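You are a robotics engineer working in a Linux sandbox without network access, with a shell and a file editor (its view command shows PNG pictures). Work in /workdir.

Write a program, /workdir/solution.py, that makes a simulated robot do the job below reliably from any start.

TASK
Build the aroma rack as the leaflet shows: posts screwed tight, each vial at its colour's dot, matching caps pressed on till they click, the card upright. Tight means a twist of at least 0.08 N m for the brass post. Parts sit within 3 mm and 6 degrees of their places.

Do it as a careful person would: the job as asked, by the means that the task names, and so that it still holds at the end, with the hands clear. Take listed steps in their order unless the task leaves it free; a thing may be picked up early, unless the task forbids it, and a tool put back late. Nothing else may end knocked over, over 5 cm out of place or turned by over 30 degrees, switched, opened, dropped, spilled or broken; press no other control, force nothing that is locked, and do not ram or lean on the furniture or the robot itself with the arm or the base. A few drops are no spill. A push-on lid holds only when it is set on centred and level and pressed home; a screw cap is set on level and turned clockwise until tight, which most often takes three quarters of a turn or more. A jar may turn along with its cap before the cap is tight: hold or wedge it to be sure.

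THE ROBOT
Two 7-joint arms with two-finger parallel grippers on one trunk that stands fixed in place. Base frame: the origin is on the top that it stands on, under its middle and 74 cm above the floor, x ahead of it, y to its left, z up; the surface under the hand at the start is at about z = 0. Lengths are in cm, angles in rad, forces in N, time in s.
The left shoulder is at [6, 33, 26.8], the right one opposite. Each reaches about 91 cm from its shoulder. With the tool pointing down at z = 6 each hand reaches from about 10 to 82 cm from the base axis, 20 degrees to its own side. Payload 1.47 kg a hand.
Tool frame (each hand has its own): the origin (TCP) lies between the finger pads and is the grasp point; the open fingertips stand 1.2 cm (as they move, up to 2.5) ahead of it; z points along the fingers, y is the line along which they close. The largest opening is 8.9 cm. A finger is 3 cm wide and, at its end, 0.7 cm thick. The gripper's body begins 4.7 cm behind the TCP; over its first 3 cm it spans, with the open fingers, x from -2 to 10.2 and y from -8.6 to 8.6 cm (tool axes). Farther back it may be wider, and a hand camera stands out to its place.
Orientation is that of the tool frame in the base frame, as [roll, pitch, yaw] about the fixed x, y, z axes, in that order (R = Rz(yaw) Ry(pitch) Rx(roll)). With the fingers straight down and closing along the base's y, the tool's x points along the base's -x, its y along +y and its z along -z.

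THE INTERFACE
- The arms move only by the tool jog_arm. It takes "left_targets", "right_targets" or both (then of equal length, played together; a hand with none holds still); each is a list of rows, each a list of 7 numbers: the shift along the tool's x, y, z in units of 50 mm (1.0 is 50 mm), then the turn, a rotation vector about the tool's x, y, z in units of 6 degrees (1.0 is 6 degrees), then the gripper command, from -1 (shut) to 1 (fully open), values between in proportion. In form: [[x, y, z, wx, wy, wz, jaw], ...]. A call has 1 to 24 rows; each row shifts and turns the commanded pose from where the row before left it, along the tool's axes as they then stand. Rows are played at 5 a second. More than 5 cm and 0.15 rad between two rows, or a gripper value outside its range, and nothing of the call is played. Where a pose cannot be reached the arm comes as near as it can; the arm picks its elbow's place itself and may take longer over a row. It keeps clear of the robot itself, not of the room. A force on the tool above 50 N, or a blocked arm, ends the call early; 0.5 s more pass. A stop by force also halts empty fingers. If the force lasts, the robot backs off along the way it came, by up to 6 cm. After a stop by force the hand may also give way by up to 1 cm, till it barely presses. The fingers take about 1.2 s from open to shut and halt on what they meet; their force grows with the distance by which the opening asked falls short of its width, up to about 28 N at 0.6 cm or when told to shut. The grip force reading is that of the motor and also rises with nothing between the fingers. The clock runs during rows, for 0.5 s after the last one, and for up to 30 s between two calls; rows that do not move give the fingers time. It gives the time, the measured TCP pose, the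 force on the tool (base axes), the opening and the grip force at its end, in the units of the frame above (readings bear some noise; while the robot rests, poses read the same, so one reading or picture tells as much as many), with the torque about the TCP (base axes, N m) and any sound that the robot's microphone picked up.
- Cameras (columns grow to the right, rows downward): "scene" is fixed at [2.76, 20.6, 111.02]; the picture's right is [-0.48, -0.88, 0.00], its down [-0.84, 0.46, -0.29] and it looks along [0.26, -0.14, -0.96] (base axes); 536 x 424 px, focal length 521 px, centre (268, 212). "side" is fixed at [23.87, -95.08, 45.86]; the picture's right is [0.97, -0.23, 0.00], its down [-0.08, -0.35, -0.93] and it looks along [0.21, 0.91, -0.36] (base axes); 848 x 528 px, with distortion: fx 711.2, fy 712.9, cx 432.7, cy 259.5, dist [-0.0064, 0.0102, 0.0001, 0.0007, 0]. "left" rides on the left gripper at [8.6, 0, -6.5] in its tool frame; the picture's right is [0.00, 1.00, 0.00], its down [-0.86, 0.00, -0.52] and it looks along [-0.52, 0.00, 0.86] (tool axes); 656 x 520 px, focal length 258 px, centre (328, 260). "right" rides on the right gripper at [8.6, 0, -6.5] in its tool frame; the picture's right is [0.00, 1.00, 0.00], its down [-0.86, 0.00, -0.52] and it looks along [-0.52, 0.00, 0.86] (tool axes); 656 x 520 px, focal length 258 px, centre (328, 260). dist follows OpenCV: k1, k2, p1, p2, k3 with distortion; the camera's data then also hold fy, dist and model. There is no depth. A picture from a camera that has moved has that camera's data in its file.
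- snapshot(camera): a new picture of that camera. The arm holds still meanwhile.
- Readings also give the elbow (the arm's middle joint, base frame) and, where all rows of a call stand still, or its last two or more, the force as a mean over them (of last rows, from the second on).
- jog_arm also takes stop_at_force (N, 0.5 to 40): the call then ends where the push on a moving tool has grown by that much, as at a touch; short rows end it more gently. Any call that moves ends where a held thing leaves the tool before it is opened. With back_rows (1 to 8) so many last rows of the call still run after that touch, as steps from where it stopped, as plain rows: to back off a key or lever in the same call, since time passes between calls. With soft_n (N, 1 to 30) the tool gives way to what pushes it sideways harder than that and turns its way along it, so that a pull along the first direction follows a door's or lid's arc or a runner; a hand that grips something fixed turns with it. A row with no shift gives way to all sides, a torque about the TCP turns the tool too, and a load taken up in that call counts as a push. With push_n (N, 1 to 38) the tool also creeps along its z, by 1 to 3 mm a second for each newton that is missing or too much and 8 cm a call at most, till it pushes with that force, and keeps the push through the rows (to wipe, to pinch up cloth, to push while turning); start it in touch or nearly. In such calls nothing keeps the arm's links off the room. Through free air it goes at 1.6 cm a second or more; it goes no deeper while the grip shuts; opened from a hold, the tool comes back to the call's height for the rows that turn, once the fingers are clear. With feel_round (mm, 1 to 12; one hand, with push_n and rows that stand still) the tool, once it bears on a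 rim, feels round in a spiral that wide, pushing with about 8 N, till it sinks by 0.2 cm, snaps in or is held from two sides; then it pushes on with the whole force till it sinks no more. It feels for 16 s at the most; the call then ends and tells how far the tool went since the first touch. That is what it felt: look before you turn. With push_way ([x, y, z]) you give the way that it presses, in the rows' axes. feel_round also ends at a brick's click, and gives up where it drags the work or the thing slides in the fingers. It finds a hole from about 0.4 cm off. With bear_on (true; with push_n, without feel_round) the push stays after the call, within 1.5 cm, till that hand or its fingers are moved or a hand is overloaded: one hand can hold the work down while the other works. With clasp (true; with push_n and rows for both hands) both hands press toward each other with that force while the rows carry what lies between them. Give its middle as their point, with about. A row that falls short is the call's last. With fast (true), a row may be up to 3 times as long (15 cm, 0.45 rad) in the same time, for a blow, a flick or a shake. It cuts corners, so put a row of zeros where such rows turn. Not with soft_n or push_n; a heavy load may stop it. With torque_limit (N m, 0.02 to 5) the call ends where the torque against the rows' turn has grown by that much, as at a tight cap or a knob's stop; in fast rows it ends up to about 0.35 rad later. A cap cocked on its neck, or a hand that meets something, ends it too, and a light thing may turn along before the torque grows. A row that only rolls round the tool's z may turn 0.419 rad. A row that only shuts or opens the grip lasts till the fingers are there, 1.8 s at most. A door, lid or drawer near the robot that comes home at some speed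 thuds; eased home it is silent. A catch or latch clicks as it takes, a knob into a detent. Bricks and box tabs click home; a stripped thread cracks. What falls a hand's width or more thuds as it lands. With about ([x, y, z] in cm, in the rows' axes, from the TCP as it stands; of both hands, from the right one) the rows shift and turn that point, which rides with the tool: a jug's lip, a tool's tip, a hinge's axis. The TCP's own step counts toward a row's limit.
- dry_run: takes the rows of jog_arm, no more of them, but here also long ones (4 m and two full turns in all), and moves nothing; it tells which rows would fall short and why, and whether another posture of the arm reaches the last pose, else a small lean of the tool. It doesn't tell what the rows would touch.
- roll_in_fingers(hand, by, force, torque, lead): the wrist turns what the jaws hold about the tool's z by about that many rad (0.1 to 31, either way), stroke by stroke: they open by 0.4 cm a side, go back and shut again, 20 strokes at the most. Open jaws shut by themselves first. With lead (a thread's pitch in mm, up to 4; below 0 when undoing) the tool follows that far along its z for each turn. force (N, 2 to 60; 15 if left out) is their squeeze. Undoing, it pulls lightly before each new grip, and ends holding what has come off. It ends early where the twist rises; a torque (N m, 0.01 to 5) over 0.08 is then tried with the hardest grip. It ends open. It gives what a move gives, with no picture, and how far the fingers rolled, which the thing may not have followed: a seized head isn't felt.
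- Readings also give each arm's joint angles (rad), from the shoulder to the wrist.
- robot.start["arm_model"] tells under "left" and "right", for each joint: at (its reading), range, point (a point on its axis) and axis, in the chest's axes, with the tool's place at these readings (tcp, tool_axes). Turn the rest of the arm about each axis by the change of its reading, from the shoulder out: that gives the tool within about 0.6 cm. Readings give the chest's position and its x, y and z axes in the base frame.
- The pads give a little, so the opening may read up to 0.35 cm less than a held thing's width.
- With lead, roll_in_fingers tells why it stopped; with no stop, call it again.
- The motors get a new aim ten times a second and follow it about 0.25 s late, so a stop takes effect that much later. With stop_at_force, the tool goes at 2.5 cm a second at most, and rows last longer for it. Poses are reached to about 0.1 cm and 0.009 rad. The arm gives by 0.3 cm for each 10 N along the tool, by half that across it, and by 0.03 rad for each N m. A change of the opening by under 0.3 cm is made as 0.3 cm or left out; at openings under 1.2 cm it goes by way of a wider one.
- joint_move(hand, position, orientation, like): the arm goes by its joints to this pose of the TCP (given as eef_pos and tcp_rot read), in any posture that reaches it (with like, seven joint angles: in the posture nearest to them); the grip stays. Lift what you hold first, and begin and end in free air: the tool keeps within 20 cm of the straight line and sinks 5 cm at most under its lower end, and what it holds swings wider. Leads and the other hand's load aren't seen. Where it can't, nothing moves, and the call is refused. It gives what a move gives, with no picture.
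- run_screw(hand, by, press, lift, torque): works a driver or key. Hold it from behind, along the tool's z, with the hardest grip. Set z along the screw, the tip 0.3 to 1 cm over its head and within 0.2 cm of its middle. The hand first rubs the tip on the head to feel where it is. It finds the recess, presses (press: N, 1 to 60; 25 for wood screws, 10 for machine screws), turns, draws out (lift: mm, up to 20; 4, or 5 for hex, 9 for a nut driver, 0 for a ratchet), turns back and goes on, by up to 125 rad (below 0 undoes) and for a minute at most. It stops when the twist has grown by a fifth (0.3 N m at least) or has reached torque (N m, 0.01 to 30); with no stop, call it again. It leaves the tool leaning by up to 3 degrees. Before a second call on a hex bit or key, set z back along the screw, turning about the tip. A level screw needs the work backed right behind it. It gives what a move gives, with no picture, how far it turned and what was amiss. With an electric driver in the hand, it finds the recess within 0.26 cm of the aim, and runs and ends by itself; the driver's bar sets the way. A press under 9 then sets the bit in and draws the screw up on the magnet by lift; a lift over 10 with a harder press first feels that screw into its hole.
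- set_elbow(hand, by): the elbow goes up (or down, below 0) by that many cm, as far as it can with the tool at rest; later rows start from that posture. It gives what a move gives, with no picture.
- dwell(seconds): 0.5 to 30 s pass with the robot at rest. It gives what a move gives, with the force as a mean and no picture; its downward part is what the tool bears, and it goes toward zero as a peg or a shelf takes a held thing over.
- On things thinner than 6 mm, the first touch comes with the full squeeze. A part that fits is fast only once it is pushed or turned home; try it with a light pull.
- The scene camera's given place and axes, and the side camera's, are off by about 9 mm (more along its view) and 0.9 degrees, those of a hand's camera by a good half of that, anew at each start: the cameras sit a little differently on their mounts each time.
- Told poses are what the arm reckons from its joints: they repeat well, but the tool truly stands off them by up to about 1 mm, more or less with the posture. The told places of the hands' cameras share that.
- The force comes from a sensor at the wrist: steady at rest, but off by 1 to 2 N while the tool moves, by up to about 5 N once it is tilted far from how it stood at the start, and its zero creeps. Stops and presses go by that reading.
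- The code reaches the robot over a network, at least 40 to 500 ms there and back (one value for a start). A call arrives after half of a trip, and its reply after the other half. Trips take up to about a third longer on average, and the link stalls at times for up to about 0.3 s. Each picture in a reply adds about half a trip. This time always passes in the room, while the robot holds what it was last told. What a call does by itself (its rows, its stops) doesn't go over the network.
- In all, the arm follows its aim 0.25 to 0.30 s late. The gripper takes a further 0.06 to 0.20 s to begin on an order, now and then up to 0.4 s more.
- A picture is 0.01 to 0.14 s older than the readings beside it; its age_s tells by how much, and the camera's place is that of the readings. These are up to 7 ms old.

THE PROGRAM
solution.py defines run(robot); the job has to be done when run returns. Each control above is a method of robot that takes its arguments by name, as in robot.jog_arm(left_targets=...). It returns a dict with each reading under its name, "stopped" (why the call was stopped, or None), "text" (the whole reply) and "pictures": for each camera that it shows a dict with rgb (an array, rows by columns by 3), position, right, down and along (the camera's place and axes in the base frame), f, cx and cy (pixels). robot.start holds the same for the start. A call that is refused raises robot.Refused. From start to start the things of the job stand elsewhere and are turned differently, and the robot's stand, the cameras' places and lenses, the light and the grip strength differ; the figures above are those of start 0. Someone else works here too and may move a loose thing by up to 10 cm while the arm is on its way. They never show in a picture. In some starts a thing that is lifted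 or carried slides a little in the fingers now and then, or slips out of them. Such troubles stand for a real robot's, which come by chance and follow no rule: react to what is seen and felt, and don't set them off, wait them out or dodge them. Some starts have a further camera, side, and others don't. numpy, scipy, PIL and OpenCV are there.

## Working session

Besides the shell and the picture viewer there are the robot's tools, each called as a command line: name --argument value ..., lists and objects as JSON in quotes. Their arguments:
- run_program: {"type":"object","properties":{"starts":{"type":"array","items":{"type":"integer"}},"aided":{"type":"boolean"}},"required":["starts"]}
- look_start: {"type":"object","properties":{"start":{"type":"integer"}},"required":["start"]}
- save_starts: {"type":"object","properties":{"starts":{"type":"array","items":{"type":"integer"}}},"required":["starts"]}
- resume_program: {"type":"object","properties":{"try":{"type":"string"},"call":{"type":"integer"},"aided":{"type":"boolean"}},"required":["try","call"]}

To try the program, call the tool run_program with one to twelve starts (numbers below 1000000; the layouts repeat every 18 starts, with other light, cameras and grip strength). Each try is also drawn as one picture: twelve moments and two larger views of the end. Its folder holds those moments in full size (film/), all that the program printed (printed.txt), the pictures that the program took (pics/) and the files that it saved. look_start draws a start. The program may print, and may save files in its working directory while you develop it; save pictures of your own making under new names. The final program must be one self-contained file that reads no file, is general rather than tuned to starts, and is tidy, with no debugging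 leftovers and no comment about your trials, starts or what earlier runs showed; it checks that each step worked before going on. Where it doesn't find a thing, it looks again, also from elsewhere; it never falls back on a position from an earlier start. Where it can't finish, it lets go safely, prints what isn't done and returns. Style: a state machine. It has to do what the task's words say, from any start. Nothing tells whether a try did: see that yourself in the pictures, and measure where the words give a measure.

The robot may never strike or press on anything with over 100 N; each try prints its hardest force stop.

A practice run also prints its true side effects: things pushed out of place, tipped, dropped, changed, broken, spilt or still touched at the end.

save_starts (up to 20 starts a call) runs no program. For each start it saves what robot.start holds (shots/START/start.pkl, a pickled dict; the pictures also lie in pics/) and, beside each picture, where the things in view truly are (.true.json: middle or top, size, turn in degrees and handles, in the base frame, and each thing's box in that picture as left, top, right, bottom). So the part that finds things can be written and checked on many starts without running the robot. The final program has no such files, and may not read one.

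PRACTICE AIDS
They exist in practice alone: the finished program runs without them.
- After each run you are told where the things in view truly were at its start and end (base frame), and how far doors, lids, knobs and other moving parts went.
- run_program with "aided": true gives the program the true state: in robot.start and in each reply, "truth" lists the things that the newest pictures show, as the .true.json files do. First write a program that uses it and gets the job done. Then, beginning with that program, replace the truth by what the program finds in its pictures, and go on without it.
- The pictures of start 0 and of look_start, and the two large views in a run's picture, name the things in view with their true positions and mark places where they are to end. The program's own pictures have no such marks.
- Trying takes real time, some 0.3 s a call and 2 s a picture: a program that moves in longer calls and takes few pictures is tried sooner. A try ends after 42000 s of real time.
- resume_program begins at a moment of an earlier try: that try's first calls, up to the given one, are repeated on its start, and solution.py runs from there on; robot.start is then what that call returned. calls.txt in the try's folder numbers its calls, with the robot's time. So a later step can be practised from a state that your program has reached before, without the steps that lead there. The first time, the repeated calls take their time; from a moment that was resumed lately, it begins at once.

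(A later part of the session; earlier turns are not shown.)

run_program --starts '[551,552,553,572,555,556,557,565,563,582]'

```text
start 551: the program ran to its end; ended at 1094 s after 542 calls; force stops 0; side effects: none; picture: runs/074_start551/film.png
truly, at the start (base frame, cm): aroma rack base middle [18.9, -2.1, 2.6], turned -118.0 degrees; holed rail middle [52.7, -13.8, 1.3], turned 176.0 degrees; cherry vial middle [33.2, 22.2, 5.8], turned -90.0 degrees; lemon vial middle [30.2, 29.2, 5.8], turned -90.0 degrees; mint vial middle [40.2, 22.2, 5.8], turned -90.0 degrees; violet vial middle [23.2, 29.2, 5.8], turned -90.0 degrees; pepper vial middle [37.2, 29.2, 5.8], turned -90.0 degrees; key card middle [45.2, -30.8, 5.4], turned -90.0 degrees; brass post middle [21.2, 21.8, 1.7], turned 180.0 degrees; brass post middle [27.6, -24.7, 1.7], turned -123.0 degrees; red vial cap middle [30.2, -34.8, 1.8], turned -90.0 degrees; yellow vial cap middle [34.5, -29.9, 1.8], turned -72.0 degrees; green vial cap middle [41.8, -35.1, 1.8], turned 153.0 degrees; purple vial cap middle [40.0, -26.7, 1.8], turned 163.0 degrees; black vial cap middle [25.6, -36.0, 1.8], turned -130.0 degrees; beige work board middle [35.7, -2.8, 1.6], turned -90.0 degrees
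truly, at the end (base frame, cm): aroma rack base middle [29.8, -0.5, 2.6], turned -90.0 degrees; holed rail middle [30.2, 3.4, 7.8], turned -90.0 degrees; cherry vial middle [30.2, 12.2, 7.0], turned 134.0 degrees; lemon vial middle [30.2, 7.8, 7.0], turned 76.0 degrees; mint vial middle [30.2, 3.5, 7.0], turned -14.0 degrees; violet vial middle [30.1, -0.9, 7.0], turned 90.0 degrees; pepper vial middle [30.1, -5.3, 7.0], turned 106.0 degrees; key card middle [30.0, -14.9, 7.6], turned -90.0 degrees; brass post middle [30.2, 16.1, 5.9], turned -25.0 degrees; brass post middle [30.0, -9.1, 5.9], turned 4.0 degrees; red vial cap middle [30.2, 12.2, 11.6], turned -87.0 degrees; yellow vial cap middle [30.2, 7.8, 11.6], turned -42.0 degrees; green vial cap middle [30.2, 3.5, 11.6], turned -102.0 degrees; purple vial cap middle [30.1, -0.9, 11.6], turned -107.0 degrees; black vial cap middle [30.1, -5.3, 11.6], turned -70.0 degrees
The aroma rack is built.

start 552: the program ran to its end; ended at 1477 s after 704 calls; force stops 0; side effects: none; picture: runs/074_start552/film.png
truly, at the start (base frame, cm): aroma rack base middle [19.5, -6.9, 2.6], turned -90.0 degrees; holed rail middle [38.2, -13.7, 1.4], turned 110.0 degrees; cherry vial middle [27.3, 18.1, 5.8], turned -90.0 degrees; lemon vial middle [24.3, 25.1, 5.8], turned -90.0 degrees; mint vial middle [34.3, 18.2, 5.8], turned -90.0 degrees; violet vial middle [17.3, 25.1, 5.8], turned -90.0 degrees; pepper vial middle [31.3, 25.1, 5.8], turned -90.0 degrees; key card middle [39.4, -34.8, 5.4], turned -90.0 degrees; brass post middle [9.8, 13.9, 0.8], turned 61.0 degrees; brass post middle [19.2, -35.0, 1.7], turned -34.0 degrees; red vial cap middle [24.8, -41.5, 1.8], turned -176.0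 degrees; yellow vial cap middle [27.1, -23.0, 1.8], turned -81.0 degrees; green vial cap middle [34.7, -40.1, 1.8], turned -2.0 degrees; purple vial cap middle [34.8, -34.5, 1.8], turned 9.0 degrees; black vial cap middle [17.4, -38.9, 1.8], turned -90.0 degrees; beige work board middle [29.8, -6.9, 1.6], turned -90.0 degrees
truly, at the end (base frame, cm): aroma rack base middle [19.5, -6.8, 2.6], turned -90.0 degrees; holed rail middle [19.9, -2.7, 7.8], turned 90.0 degrees; cherry vial middle [19.8, 6.0, 7.0], turned -13.0 degrees; lemon vial middle [19.8, 1.6, 7.0], turned 130.0 degrees; mint vial middle [19.9, -2.8, 7.0], turned -89.0 degrees; violet vial middle [19.9, -7.2, 7.0], turned -45.0 degrees; pepper vial middle [19.9, -11.5, 7.0], turned -135.0 degrees; key card middle [20.0, -21.1, 7.6], turned -90.0 degrees; brass post middle [19.9, -15.4, 5.9], turned 61.0 degrees; brass post middle [19.7, 9.8, 5.9], turned -37.0 degrees; red vial cap middle [19.8, 6.0, 11.6], turned 13.0 degrees; yellow vial cap middle [19.8, 1.6, 11.6], turned 55.0 degrees; green vial cap middle [19.9, -2.8, 11.6], turned 42.0 degrees; purple vial cap middle [19.9, -7.2, 11.6], turned 114.0 degrees; black vial cap middle [19.9, -11.5, 11.6], turned 166.0 degrees
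The aroma rack is built.

start 553: the program ran to its end; ended at 1180 s after 558 calls; force stops 0; side effects: none; picture: runs/074_start553/film.png
truly, at the start (base frame, cm): aroma rack base middle [14.0, 0.3, 1.7], turned 91.0 degrees; holed rail middle [39.0, -8.5, 1.4], turned -69.0 degrees; cherry vial middle [33.2, 22.2, 5.8], turned -90.0 degrees; lemon vial middle [30.2, 29.2, 5.8], turned -90.0 degrees; mint vial middle [40.2, 22.2, 5.8], turned -90.0 degrees; violet vial middle [23.2, 29.2, 5.8], turned -90.0 degrees; pepper vial middle [37.2, 29.2, 5.8], turned -90.0 degrees; key card middle [45.2, -30.8, 5.4], turned -90.0 degrees; brass post middle [28.6, 24.2, 1.7], turned 166.0 degrees; brass post middle [23.6, -24.7, 1.7], turned -113.0 degrees; red vial cap middle [30.2, -34.8, 1.8], turned -90.0 degrees; yellow vial cap middle [34.9, -31.6, 1.8], turned 142.0 degrees; green vial cap middle [37.4, -40.3, 1.8], turned -45.0 degrees; purple vial cap middle [39.7, -27.8, 1.8], turned -90.0 degrees; black vial cap middle [25.0, -38.3, 1.8], turned -156.0 degrees; beige work board middle [35.7, -2.8, 1.6], turned -90.0 degrees
truly, at the end (base frame, cm): aroma rack base middle [25.8, -0.4, 2.6], turned 90.0 degrees; holed rail middle [25.6, -4.4, 7.8], turned 90.0 degrees; cherry vial middle [25.6, -13.2, 7.0], turned -90.0 degrees; lemon vial middle [25.6, -8.8, 7.0], turned -120.0 degrees; mint vial middle [25.6, -4.4, 7.0], turned -180.0 degrees; violet vial middle [25.5, 0.0, 7.0], turned 103.0 degrees; pepper vial middle [25.5, 4.4, 7.0], turned 42.0 degrees; key card middle [25.5, 13.8, 7.6], turned 90.0 degrees; brass post middle [25.5, 8.2, 5.9], turned -66.0 degrees; brass post middle [25.5, -17.0, 5.9], turned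 90.0 degrees; red vial cap middle [25.6, -13.2, 11.6], turned -31.0 degrees; yellow vial cap middle [25.6, -8.8, 11.6], turned 23.0 degrees; green vial cap middle [25.6, -4.4, 11.6], turned 121.0 degrees; purple vial cap middle [25.5, 0.0, 11.6], turned 75.0 degrees; black vial cap middle [25.5, 4.4, 11.6], turned 101.0 degrees
The aroma rack is built.

start 572: the program ran to its end; ended at 1289 s after 587 calls; force stops 0; side effects: none; picture: runs/074_start572/film.png
truly, at the start (base frame, cm): aroma rack base middle [19.3, 1.1, 2.6], turned -90.0 degrees; holed rail middle [34.1, 0.0, 1.4], turned 75.0 degrees; cherry vial middle [27.0, 26.1, 5.8], turned -90.0 degrees; lemon vial middle [24.0, 33.1, 5.8], turned -90.0 degrees; mint vial middle [34.0, 26.1, 5.8], turned -90.0 degrees; violet vial middle [17.0, 33.1, 5.8], turned -90.0 degrees; pepper vial middle [31.0, 33.1, 5.8], turned -90.0 degrees; key card middle [39.2, -26.9, 5.4], turned -90.0 degrees; brass post middle [11.3, 23.4, 1.1], turned -180.0 degrees; brass post middle [16.9, -23.2, 1.7], turned 51.0 degrees; red vial cap middle [22.2, -34.0, 1.8], turned 1.0 degrees; yellow vial cap middle [26.7, -21.5, 1.8], turned 62.0 degrees; green vial cap middle [35.6, -34.4, 1.8], turned -47.0 degrees; purple vial cap middle [35.0, -24.2, 1.8], turned -173.0 degrees; black vial cap middle [18.5, -29.2, 1.8], turned 46.0 degrees; aroma rack leaflet middle [57.4, -36.4, 13.3], turned -89.0 degrees
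truly, at the end (base frame, cm): aroma rack base middle [19.2, 0.8, 2.6], turned -90.0 degrees; holed rail middle [19.5, 4.9, 7.8], turned 90.0 degrees; cherry vial middle [19.5, 13.6, 7.0], turned -15.0 degrees; lemon vial middle [19.5, 9.1, 7.0], turned -135.0 degrees; mint vial middle [19.5, 4.8, 7.0], turned 135.0 degrees; violet vial middle [19.4, 0.4, 7.0], turned 0.0 degrees; pepper vial middle [19.4, -4.0, 7.0], turned -120.0 degrees; key card middle [19.4, -13.5, 7.6], turned -90.0 degrees; brass post middle [19.5, 17.4, 5.9], turned 178.0 degrees; brass post middle [19.5, -7.8, 5.9], turned -97.0 degrees; red vial cap middle [19.5, 13.6, 11.6], turned -119.0 degrees; yellow vial cap middle [19.5, 9.2, 11.6], turned 123.0 degrees; green vial cap middle [19.5, 4.8, 11.6], turned 43.0 degrees; purple vial cap middle [19.4, 0.4, 11.6], turned -84.0 degrees; black vial cap middle [19.4, -4.0, 11.6], turned -60.0 degrees
The aroma rack is built.

start 555: the program ran to its end; ended at 1295 s after 554 calls; force stops 0; side effects: none; picture: runs/074_start555/film.png
truly, at the start (base frame, cm): aroma rack base middle [21.1, 7.6, 2.6], turned 82.0 degrees; holed rail middle [47.9, 18.7, 1.4], turned -157.0 degrees; cherry vial middle [33.2, 32.2, 5.8], turned -90.0 degrees; lemon vial middle [30.2, 39.2, 5.8], turned -90.0 degrees; mint vial middle [40.2, 32.2, 5.8], turned -90.0 degrees; violet vial middle [23.2, 39.2, 5.8], turned -90.0 degrees; pepper vial middle [37.2, 39.2, 5.8], turned -90.0 degrees; key card middle [45.2, -20.8, 5.4], turned -90.0 degrees; brass post middle [18.2, 30.7, 1.4], turned -180.0 degrees; brass post middle [15.7, -13.5, 0.8], turned -34.0 degrees; red vial cap middle [30.2, -24.8, 1.8], turned -90.0 degrees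; yellow vial cap middle [34.9, -19.6, 1.8], turned 56.0 degrees; green vial cap middle [39.6, -25.2, 1.8], turned 82.0 degrees; purple vial cap middle [41.5, -16.9, 1.8], turned 104.0 degrees; black vial cap middle [24.5, -30.0, 1.8], turned -152.0 degrees; beige work board middle [35.7, 7.2, 1.6], turned -90.0 degrees
truly, at the end (base frame, cm): aroma rack base middle [27.6, 7.1, 2.6], turned 100.0 degrees; holed rail middle [47.9, 18.7, 1.4], turned -157.0 degrees; cherry vial middle [33.2, 32.2, 5.8], turned -90.0 degrees; lemon vial middle [30.2, 39.2, 5.8], turned -90.0 degrees; mint vial middle [40.2, 32.2, 5.8], turned -90.0 degrees; violet vial middle [23.2, 39.2, 5.8], turned -90.0 degrees; pepper vial middle [37.2, 39.2, 5.8], turned -90.0 degrees; key card middle [45.2, -20.8, 5.4], turned -90.0 degrees; brass post middle [11.3, 24.8, 0.8], turned -70.0 degrees; brass post middle [30.2, -9.3, 5.9], turned -176.0 degrees; red vial cap middle [30.2, -24.8, 1.8], turned -90.0 degrees; yellow vial cap middle [34.9, -19.6, 1.8], turned 56.0 degrees; green vial cap middle [39.6, -25.2, 1.8], turned 82.0 degrees; purple vial cap middle [41.5, -16.9, 1.8], turned 104.0 degrees; black vial cap middle [24.5, -30.0, 1.8], turned -152.0 degrees
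Not done (the post 2 could not be fitted): post 2, rail, red vial, yellow vial, green vial, purple vial, black vial, red cap, yellow cap, green cap, purple cap, black cap, card.

start 556: the program ran to its end; ended at 1107 s after 565 calls; force stops 0; side effects: none; picture: runs/074_start556/film.png
truly, at the start (base frame, cm): aroma rack base middle [13.9, 4.6, 1.7], turned -89.0 degrees; holed rail middle [44.7, 11.9, 1.4], turned -80.0 degrees; cherry vial middle [33.2, 32.2, 5.8], turned -90.0 degrees; lemon vial middle [30.2, 39.2, 5.8], turned -90.0 degrees; mint vial middle [40.2, 32.2, 5.8], turned -90.0 degrees; violet vial middle [23.2, 39.2, 5.8], turned -90.0 degrees; pepper vial middle [37.2, 39.2, 5.8], turned -90.0 degrees; key card middle [45.2, -20.8, 5.4], turned -90.0 degrees; brass post middle [22.0, 32.0, 1.7], turned 145.0 degrees; brass post middle [27.8, -16.6, 1.7], turned -164.0 degrees; red vial cap middle [30.2, -24.8, 1.8], turned -90.0 degrees; yellow vial cap middle [35.8, -18.5, 1.8], turned 153.0 degrees; green vial cap middle [38.8, -25.6, 1.8], turned 7.0 degrees; purple vial cap middle [41.2, -15.5, 1.8], turned -21.0 degrees; black vial cap middle [25.5, -23.2, 1.8], turned -165.0 degrees; aroma rack leaflet middle [63.6, -30.2, 13.3], turned -91.0 degrees
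truly, at the end (base frame, cm): aroma rack base middle [31.4, 7.1, 2.6], turned -70.0 degrees; holed rail middle [30.4, 10.9, 7.8], turned -70.0 degrees; cherry vial middle [27.3, 19.1, 7.0], turned -139.0 degrees; lemon vial middle [28.8, 15.1, 7.0], turned 20.0 degrees; mint vial middle [30.3, 10.9, 7.0], turned 155.0 degrees; violet vial middle [31.9, 6.8, 7.0], turned -19.0 degrees; pepper vial middle [33.4, 2.6, 7.0], turned -101.0 degrees; key card middle [36.6, -6.2, 7.6], turned -70.0 degrees; brass post middle [34.6, -0.9, 5.9], turned 164.0 degrees; red vial cap middle [27.3, 19.1, 11.6], turned 5.0 degrees; yellow vial cap middle [28.8, 15.1, 11.6], turned 144.0 degrees; green vial cap middle [30.3, 10.9, 11.6], turned 12.0 degrees; purple vial cap middle [31.9, 6.8, 11.6], turned -62.0 degrees; black vial cap middle [33.4, 2.6, 11.6], turned 19.0 degrees
The aroma rack is built.

start 557: the program ran to its end; ended at 1102 s after 552 calls; force stops 0; side effects: none; picture: runs/074_start557/film.png
truly, at the start (base frame, cm): aroma rack base middle [20.4, 2.2, 2.6], turned -90.0 degrees; holed rail middle [44.2, 1.6, 1.4], turned -39.0 degrees; cherry vial middle [28.2, 27.2, 5.8], turned -90.0 degrees; lemon vial middle [25.2, 34.2, 5.8], turned -90.0 degrees; mint vial middle [35.2, 27.2, 5.8], turned -90.0 degrees; violet vial middle [18.2, 34.2, 5.8], turned -90.0 degrees; pepper vial middle [32.2, 34.2, 5.8], turned -90.0 degrees; key card middle [40.2, -25.8, 5.4], turned -90.0 degrees; brass post middle [12.5, 24.3, 1.1], turned -81.0 degrees; brass post middle [16.6, -22.5, 1.7], turned 164.0 degrees; red vial cap middle [24.0, -34.4, 1.8], turned -35.0 degrees; yellow vial cap middle [28.6, -26.0, 1.8], turned -164.0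 degrees; green vial cap middle [30.4, -31.5, 1.8], turned 13.0 degrees; purple vial cap middle [34.2, -27.1, 1.8], turned 90.0 degrees; black vial cap middle [17.7, -31.1, 1.8], turned 38.0 degrees; aroma rack leaflet middle [58.6, -33.8, 13.3], turned -89.0 degrees
truly, at the end (base frame, cm): aroma rack base middle [25.6, -1.7, 2.6], turned -80.0 degrees; holed rail middle [25.3, 2.2, 7.8], turned -80.0 degrees; cherry vial middle [23.6, 10.9, 7.0], turned 144.0 degrees; lemon vial middle [24.5, 6.6, 7.0], turned 159.0 degrees; mint vial middle [25.1, 2.3, 7.0], turned 116.0 degrees; violet vial middle [25.9, -2.1, 7.0], turned -19.0 degrees; pepper vial middle [26.8, -6.4, 7.0], turned -48.0 degrees; key card middle [28.4, -15.8, 7.6], turned -81.0 degrees; brass post middle [23.0, 14.7, 5.9], turned -21.0 degrees; brass post middle [27.4, -10.1, 5.9], turned -107.0 degrees; red vial cap middle [23.7, 10.9, 11.6], turned -145.0 degrees; yellow vial cap middle [24.5, 6.6, 11.6], turned -95.0 degrees; green vial cap middle [25.1, 2.3, 11.6], turned 38.0 degrees; purple vial cap middle [25.9, -2.1, 11.6], turned -50.0 degrees; black vial cap middle [26.8, -6.4, 11.6], turned 124.0 degrees
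The aroma rack is built.

start 565: the program ran to its end; ended at 1428 s after 639 calls; force stops 0; side effects: none; picture: runs/074_start565/film.png
truly, at the start (base frame, cm): aroma rack base middle [15.6, -6.8, 2.3], turned -102.0 degrees; holed rail middle [49.8, -5.2, 1.4], turned -121.0 degrees; cherry vial middle [33.2, 12.2, 5.8], turned -90.0 degrees; lemon vial middle [30.2, 19.2, 5.8], turned -90.0 degrees; mint vial middle [40.2, 12.2, 5.8], turned -90.0 degrees; violet vial middle [23.2, 19.2, 5.8], turned -90.0 degrees; pepper vial middle [37.2, 19.2, 5.8], turned -90.0 degrees; key card middle [45.2, -40.8, 5.4], turned -90.0 degrees; brass post middle [26.4, 9.0, 1.7], turned -71.0 degrees; brass post middle [17.5, -31.1, 0.8], turned -81.0 degrees; red vial cap middle [30.2, -44.8, 1.8], turned -90.0 degrees; yellow vial cap middle [34.8, -35.0, 1.8], turned 51.0 degrees; green vial cap middle [37.1, -43.0, 1.8], turned 73.0 degrees; purple vial cap middle [39.7, -37.8, 1.8], turned -90.0 degrees; black vial cap middle [9.0, -43.2, 0.9], turned 92.0 degrees; aroma rack leaflet middle [62.6, -51.8, 13.3], turned -90.0 degrees
truly, at the end (base frame, cm): aroma rack base middle [30.5, -12.6, 2.6], turned -100.0 degrees; holed rail middle [31.6, -8.6, 7.8], turned -100.0 degrees; cherry vial middle [33.0, 0.0, 7.0], turned -146.0 degrees; lemon vial middle [32.3, -4.4, 7.0], turned 147.0 degrees; mint vial middle [31.5, -8.6, 7.0], turned 5.0 degrees; violet vial middle [30.7, -12.9, 7.0], turned -110.0 degrees; pepper vial middle [30.0, -17.3, 7.0], turned -123.0 degrees; key card middle [28.3, -26.7, 7.6], turned -100.0 degrees; brass post middle [33.7, 3.7, 5.9], turned -70.0 degrees; brass post middle [29.3, -21.1, 5.9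], turned 37.0 degrees; red vial cap middle [33.0, 0.0, 11.6], turned -86.0 degrees; yellow vial cap middle [32.3, -4.4, 11.6], turned -140.0 degrees; green vial cap middle [31.5, -8.6, 11.6], turned -103.0 degrees; purple vial cap middle [30.7, -12.9, 11.6], turned 20.0 degrees; black vial cap middle [30.0, -17.3, 11.6], turned -83.0 degrees
The aroma rack is built.

start 563: the program ran to its end; ended at 1258 s after 609 calls; force stops 0; side effects: none; picture: runs/074_start563/film.png
truly, at the start (base frame, cm): aroma rack base middle [20.4, -7.8, 2.6], turned -90.0 degrees; holed rail middle [41.1, 2.6, 1.4], turned 139.0 degrees; cherry vial middle [28.2, 17.2, 5.8], turned -90.0 degrees; lemon vial middle [25.2, 24.2, 5.8], turned -90.0 degrees; mint vial middle [35.2, 17.2, 5.8], turned -90.0 degrees; violet vial middle [18.2, 24.2, 5.8], turned -90.0 degrees; pepper vial middle [32.2, 24.2, 5.8], turned -90.0 degrees; key card middle [40.2, -35.8, 5.4], turned -90.0 degrees; brass post middle [10.9, 14.3, 0.8], turned 102.0 degrees; brass post middle [21.2, -35.9, 1.7], turned -32.0 degrees; red vial cap middle [25.3, -44.1, 1.8], turned -147.0 degrees; yellow vial cap middle [27.4, -34.1, 1.8], turned 101.0 degrees; green vial cap middle [36.4, -39.8, 1.8], turned -91.0 degrees; purple vial cap middle [36.5, -34.6, 1.8], turned 64.0 degrees; black vial cap middle [18.2, -39.8, 1.8], turned -90.0 degrees; aroma rack leaflet middle [58.2, -42.3, 13.3], turned -89.0 degrees
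truly, at the end (base frame, cm): aroma rack base middle [20.3, -7.6, 2.6], turned -90.0 degrees; holed rail middle [20.7, -3.6, 7.8], turned -90.0 degrees; cherry vial middle [20.6, 5.3, 7.0], turned -75.0 degrees; lemon vial middle [20.6, 0.9, 7.0], turned -180.0 degrees; mint vial middle [20.6, -3.5, 7.0], turned 93.0 degrees; violet vial middle [20.6, -7.9, 7.0], turned 77.0 degrees; pepper vial middle [20.7, -12.3, 7.0], turned 31.0 degrees; key card middle [20.8, -21.8, 7.6], turned -90.0 degrees; brass post middle [20.6, 9.0, 5.9], turned 88.0 degrees; brass post middle [20.7, -16.2, 5.9], turned -31.0 degrees; red vial cap middle [20.6, 5.3, 11.6], turned 105.0 degrees; yellow vial cap middle [20.6, 0.9, 11.6], turned 70.0 degrees; green vial cap middle [20.6, -3.5, 11.6], turned 164.0 degrees; purple vial cap middle [20.6, -7.9, 11.6], turned 125.0 degrees; black vial cap middle [20.7, -12.3, 11.6], turned -59.0 degrees
The aroma rack is built.

start 582: the program ran to its end; ended at 1183 s after 540 calls; force stops 0; side effects: none; picture: runs/074_start582/film.png
truly, at the start (base frame, cm): aroma rack base middle [12.0, -1.0, 2.4], turned -92.0 degrees; holed rail middle [45.8, -5.1, 1.3], turned -160.0 degrees; cherry vial middle [26.8, 18.1, 5.8], turned -89.0 degrees; lemon vial middle [23.6, 25.1, 5.8], turned -89.0 degrees; mint vial middle [33.8, 18.2, 5.8], turned -89.0 degrees; violet vial middle [16.6, 25.0, 5.8], turned -89.0 degrees; pepper vial middle [30.6, 25.2, 5.8], turned -89.0 degrees; key card middle [39.7, -34.7, 5.4], turned -89.0 degrees; brass post middle [19.3, 18.0, 3.7], turned -89.0 degrees; brass post middle [22.6, -33.9, 1.7], turned 136.0 degrees; red vial cap middle [25.2, -43.6, 1.8], turned -53.0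 degrees; yellow vial cap middle [26.1, -25.9, 1.8], turned 0.0 degrees; green vial cap middle [33.6, -41.7, 1.8], turned 127.0 degrees; purple vial cap middle [34.1, -31.8, 1.8], turned -89.0 degrees; black vial cap middle [-5.0, -32.4, 0.9], turned -50.0 degrees; beige work board middle [29.7, -6.8, 1.6], turned -89.0 degrees
truly, at the end (base frame, cm): aroma rack base middle [25.5, -4.9, 2.6], turned -109.0 degrees; holed rail middle [27.1, -1.4, 7.8], turned -109.0 degrees; cherry vial middle [30.1, 7.0, 7.0], turned 116.0 degrees; lemon vial middle [28.6, 2.8, 7.0], turned 116.0 degrees; mint vial middle [27.2, -1.2, 7.0], turned -43.0 degrees; violet vial middle [25.7, -5.4, 7.0], turned -48.0 degrees; pepper vial middle [24.2, -9.6, 7.0], turned -48.0 degrees; key card middle [21.0, -18.5, 7.6], turned -110.0 degrees; brass post middle [22.9, -13.2, 5.9], turned 174.0 degrees; brass post middle [31.3, 10.6, 5.9], turned -129.0 degrees; red vial cap middle [30.1, 7.0, 11.6], turned 2.0 degrees; yellow vial cap middle [28.6, 2.8, 11.6], turned -19.0 degrees; green vial cap middle [27.2, -1.3, 11.6], turned -109.0 degrees; purple vial cap middle [25.7, -5.4, 11.6], turned 131.0 degrees; black vial cap middle [24.2, -9.6, 11.6], turned -150.0 degrees
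The aroma rack is built.
```

```bash
cd /workdir && md5sum solution.py && ls runs/074_start555 && ls runs/074_start555/pics | wc -l && ls runs/074_start556/pics | tail -8; awk '{printf "%s:%s:%s ", $1,int($2),substr($4,1,4)} NR%20==0{print ""}' runs/074_start555/calls.txt | tail -26
```

```text
8d09f4fbc1c64f36f219a0c61e2c4724  solution.py
calls.txt
film
film.png
pics
printed.txt
solution.py
250
604_right.json
604_right.png
608_right.json
608_right.png
611_right.json
611_right.png
614_right.json
614_right.png
41:77:jog_ 42:77:snap 43:80:join 44:81:jog_ 45:81:snap 46:85:join 47:87:jog_ 48:87:snap 49:89:join 50:90:jog_ 51:91:snap 52:94:join 53:95:jog_ 54:96:snap 55:98:join 56:99:jog_ 57:99:snap 58:102:join 59:104:join 60:106:join 
61:109:join 62:110:jog_ 63:110:snap 64:113:join 65:114:jog_ 66:114:snap 67:118:join 68:120:jog_ 69:120:snap 70:123:join 71:124:jog_ 72:125:snap 73:128:join 74:130:join 75:131:jog_ 76:131:snap 77:134:join 78:135:jog_ 79:135:snap 80:168:join 
81:170:jog_ 82:170:snap 83:176:join 84:177:jog_ 85:177:snap 86:183:join 87:184:join 88:185:jog_ 89:186:snap 90:188:join 91:193:join 92:194:jog_ 93:195:snap 94:198:join 95:199:jog_ 96:200:snap 97:202:jog_ 98:208:jog_ 99:208:snap 100:210:jog_ 
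101:212:jog_ 102:216:join 103:217:join 104:219:jog_ 105:219:snap 106:222:join 107:227:join 108:228:jog_ 109:229:snap 110:235:join 111:237:jog_ 112:237:snap 113:239:jog_ 114:243:jog_ 115:243:snap 116:246:jog_ 117:248:jog_ 118:248:snap 119:250:jog_ 120:252:jog_ 
121:252:snap 122:254:join 123:255:dwel 124:255:snap 125:259:jog_ 126:260:jog_ 127:262:jog_ 128:264:jog_ 129:264:snap 130:268:join 131:269:jog_ 132:270:snap 133:272:join 134:275:join 135:277:join 136:280:join 137:282:jog_ 138:282:snap 139:285:join 140:288:join 
141:290:join 142:292:join 143:293:jog_ 144:293:snap 145:296:jog_ 146:299:jog_ 147:300:snap 148:302:jog_ 149:302:snap 150:304:jog_ 151:306:jog_ 152:306:snap 153:311:join 154:312:dwel 155:312:snap 156:318:jog_ 157:320:jog_ 158:322:jog_ 159:324:jog_ 160:325:snap 
161:331:join 162:333:jog_ 163:334:snap 164:336:jog_ 165:342:jog_ 166:342:snap 167:344:jog_ 168:346:jog_ 169:346:snap 170:348:jog_ 171:350:jog_ 172:351:snap 173:356:join 174:357:dwel 175:358:snap 176:360:jog_ 177:361:snap 178:362:jog_ 179:364:jog_ 180:428:roll 
181:463:roll 182:464:jog_ 183:468:jog_ 184:470:jog_ 185:470:snap 186:472:join 187:475:join 188:477:jog_ 189:477:snap 190:480:join 191:482:join 192:484:jog_ 193:484:snap 194:493:jog_ 195:494:join 196:495:jog_ 197:496:snap 198:498:jog_ 199:500:jog_ 200:501:jog_ 
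201:503:jog_ 202:506:join 203:508:join 204:510:jog_ 205:511:snap 206:513:join 207:516:join 208:517:jog_ 209:517:snap 210:521:join 211:523:join 212:524:jog_ 213:524:snap 214:527:join 215:529:join 216:530:jog_ 217:531:snap 218:540:join 219:542:join 220:545:jog_ 
221:548:join 222:550:join 223:551:jog_ 224:552:snap 225:554:jog_ 226:557:jog_ 227:558:jog_ 228:559:jog_ 229:562:join 230:564:join 231:567:join 232:570:join 233:571:jog_ 234:572:snap 235:575:join 236:579:join 237:581:jog_ 238:581:snap 239:585:join 240:588:join 
241:589:jog_ 242:590:snap 243:593:join 244:596:join 245:598:jog_ 246:598:snap 247:612:join 248:614:join 249:617:join 250:619:join 251:620:jog_ 252:620:snap 253:623:jog_ 254:625:jog_ 255:627:jog_ 256:628:jog_ 257:631:join 258:633:join 259:635:join 260:637:join 
261:639:jog_ 262:640:snap 263:643:join 264:647:join 265:649:jog_ 266:649:snap 267:653:join 268:656:join 269:657:jog_ 270:657:snap 271:661:join 272:663:join 273:664:jog_ 274:665:snap 275:673:jog_ 276:676:join 277:679:join 278:680:join 279:682:join 280:683:join 
281:684:jog_ 282:685:snap 283:687:jog_ 284:689:jog_ 285:691:jog_ 286:692:jog_ 287:696:join 288:698:join 289:700:jog_ 290:700:snap 291:703:join 292:706:join 293:707:jog_ 294:707:snap 295:711:join 296:713:join 297:715:jog_ 298:715:snap 299:718:join 300:720:join 
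301:721:jog_ 302:721:snap 303:729:jog_ 304:732:join 305:735:join 306:737:join 307:738:jog_ 308:739:snap 309:741:jog_ 310:743:jog_ 311:744:jog_ 312:746:jog_ 313:750:join 314:753:join 315:755:jog_ 316:755:snap 317:759:join 318:761:join 319:763:jog_ 320:763:snap 
321:767:join 322:769:join 323:770:jog_ 324:770:snap 325:773:join 326:776:join 327:777:jog_ 328:778:snap 329:790:join 330:792:join 331:794:join 332:797:join 333:798:jog_ 334:798:snap 335:800:jog_ 336:803:jog_ 337:804:jog_ 338:806:jog_ 339:808:join 340:811:join 
341:813:join 342:815:join 343:816:jog_ 344:817:snap 345:820:join 346:824:join 347:826:jog_ 348:826:snap 349:830:join 350:833:join 351:834:jog_ 352:835:snap 353:838:join 354:841:join 355:842:jog_ 356:843:snap 357:851:jog_ 358:853:join 359:855:jog_ 360:855:snap 
361:857:jog_ 362:859:jog_ 363:861:jog_ 364:862:jog_ 365:865:join 366:868:join 367:871:join 368:873:jog_ 369:874:snap 370:877:join 371:881:join 372:882:jog_ 373:882:snap 374:886:join 375:889:join 376:891:jog_ 377:891:snap 378:894:join 379:898:join 380:899:jog_ 
381:899:snap 382:909:join 383:912:join 384:914:join 385:917:join 386:918:jog_ 387:918:snap 388:920:jog_ 389:923:jog_ 390:924:jog_ 391:926:jog_ 392:928:join 393:931:join 394:933:join 395:935:join 396:937:jog_ 397:937:snap 398:940:join 399:943:join 400:944:jog_ 
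401:945:snap 402:949:join 403:952:join 404:953:jog_ 405:953:snap 406:957:join 407:960:join 408:962:jog_ 409:962:snap 410:971:jog_ 411:973:join 412:974:jog_ 413:974:snap 414:977:jog_ 415:979:jog_ 416:980:jog_ 417:982:jog_ 418:986:join 419:989:join 420:991:jog_ 
421:992:snap 422:995:join 423:998:join 424:1000:jog_ 425:1000:snap 426:1002:join 427:1003:jog_ 428:1004:snap 429:1007:join 430:1011:join 431:1012:jog_ 432:1013:snap 433:1025:join 434:1028:join 435:1030:join 436:1033:join 437:1034:jog_ 438:1034:snap 439:1036:jog_ 440:1039:jog_ 
441:1040:jog_ 442:1042:jog_ 443:1044:join 444:1047:join 445:1050:join 446:1052:join 447:1053:jog_ 448:1054:snap 449:1057:join 450:1061:join 451:1063:jog_ 452:1063:snap 453:1067:join 454:1070:join 455:1071:jog_ 456:1071:snap 457:1075:join 458:1078:join 459:1080:jog_ 460:1080:snap 
461:1093:join 462:1095:join 463:1098:join 464:1100:join 465:1101:jog_ 466:1102:snap 467:1104:jog_ 468:1107:jog_ 469:1108:jog_ 470:1109:jog_ 471:1112:join 472:1114:join 473:1117:join 474:1120:join 475:1121:jog_ 476:1121:snap 477:1124:join 478:1129:join 479:1130:jog_ 480:1130:snap 
481:1134:join 482:1137:join 483:1139:jog_ 484:1139:snap 485:1142:join 486:1146:join 487:1147:jog_ 488:1147:snap 489:1157:jog_ 490:1158:join 491:1160:jog_ 492:1160:snap 493:1162:jog_ 494:1164:jog_ 495:1166:jog_ 496:1167:jog_ 497:1169:join 498:1173:join 499:1176:join 500:1178:jog_ 
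501:1179:snap 502:1181:join 503:1185:join 504:1186:jog_ 505:1186:snap 506:1191:join 507:1194:join 508:1195:jog_ 509:1195:snap 510:1198:join 511:1200:join 512:1202:jog_ 513:1202:snap 514:1210:jog_ 515:1213:join 516:1217:join 517:1219:join 518:1220:jog_ 519:1221:snap 520:1223:jog_ 
521:1225:jog_ 522:1226:jog_ 523:1228:jog_ 524:1230:join 525:1234:join 526:1236:join 527:1238:jog_ 528:1239:snap 529:1241:join 530:1245:join 531:1246:jog_ 532:1246:snap 533:1251:join 534:1254:join 535:1255:jog_ 536:1255:snap 537:1258:join 538:1261:join 539:1262:jog_ 540:1262:snap 
541:1271:join 542:1273:join 543:1276:join 544:1278:join 545:1279:jog_ 546:1279:snap 547:1282:jog_ 548:1285:jog_ 549:1286:jog_ 550:1288:jog_ 551:1290:join 552:1292:join 553:1294:join 
```

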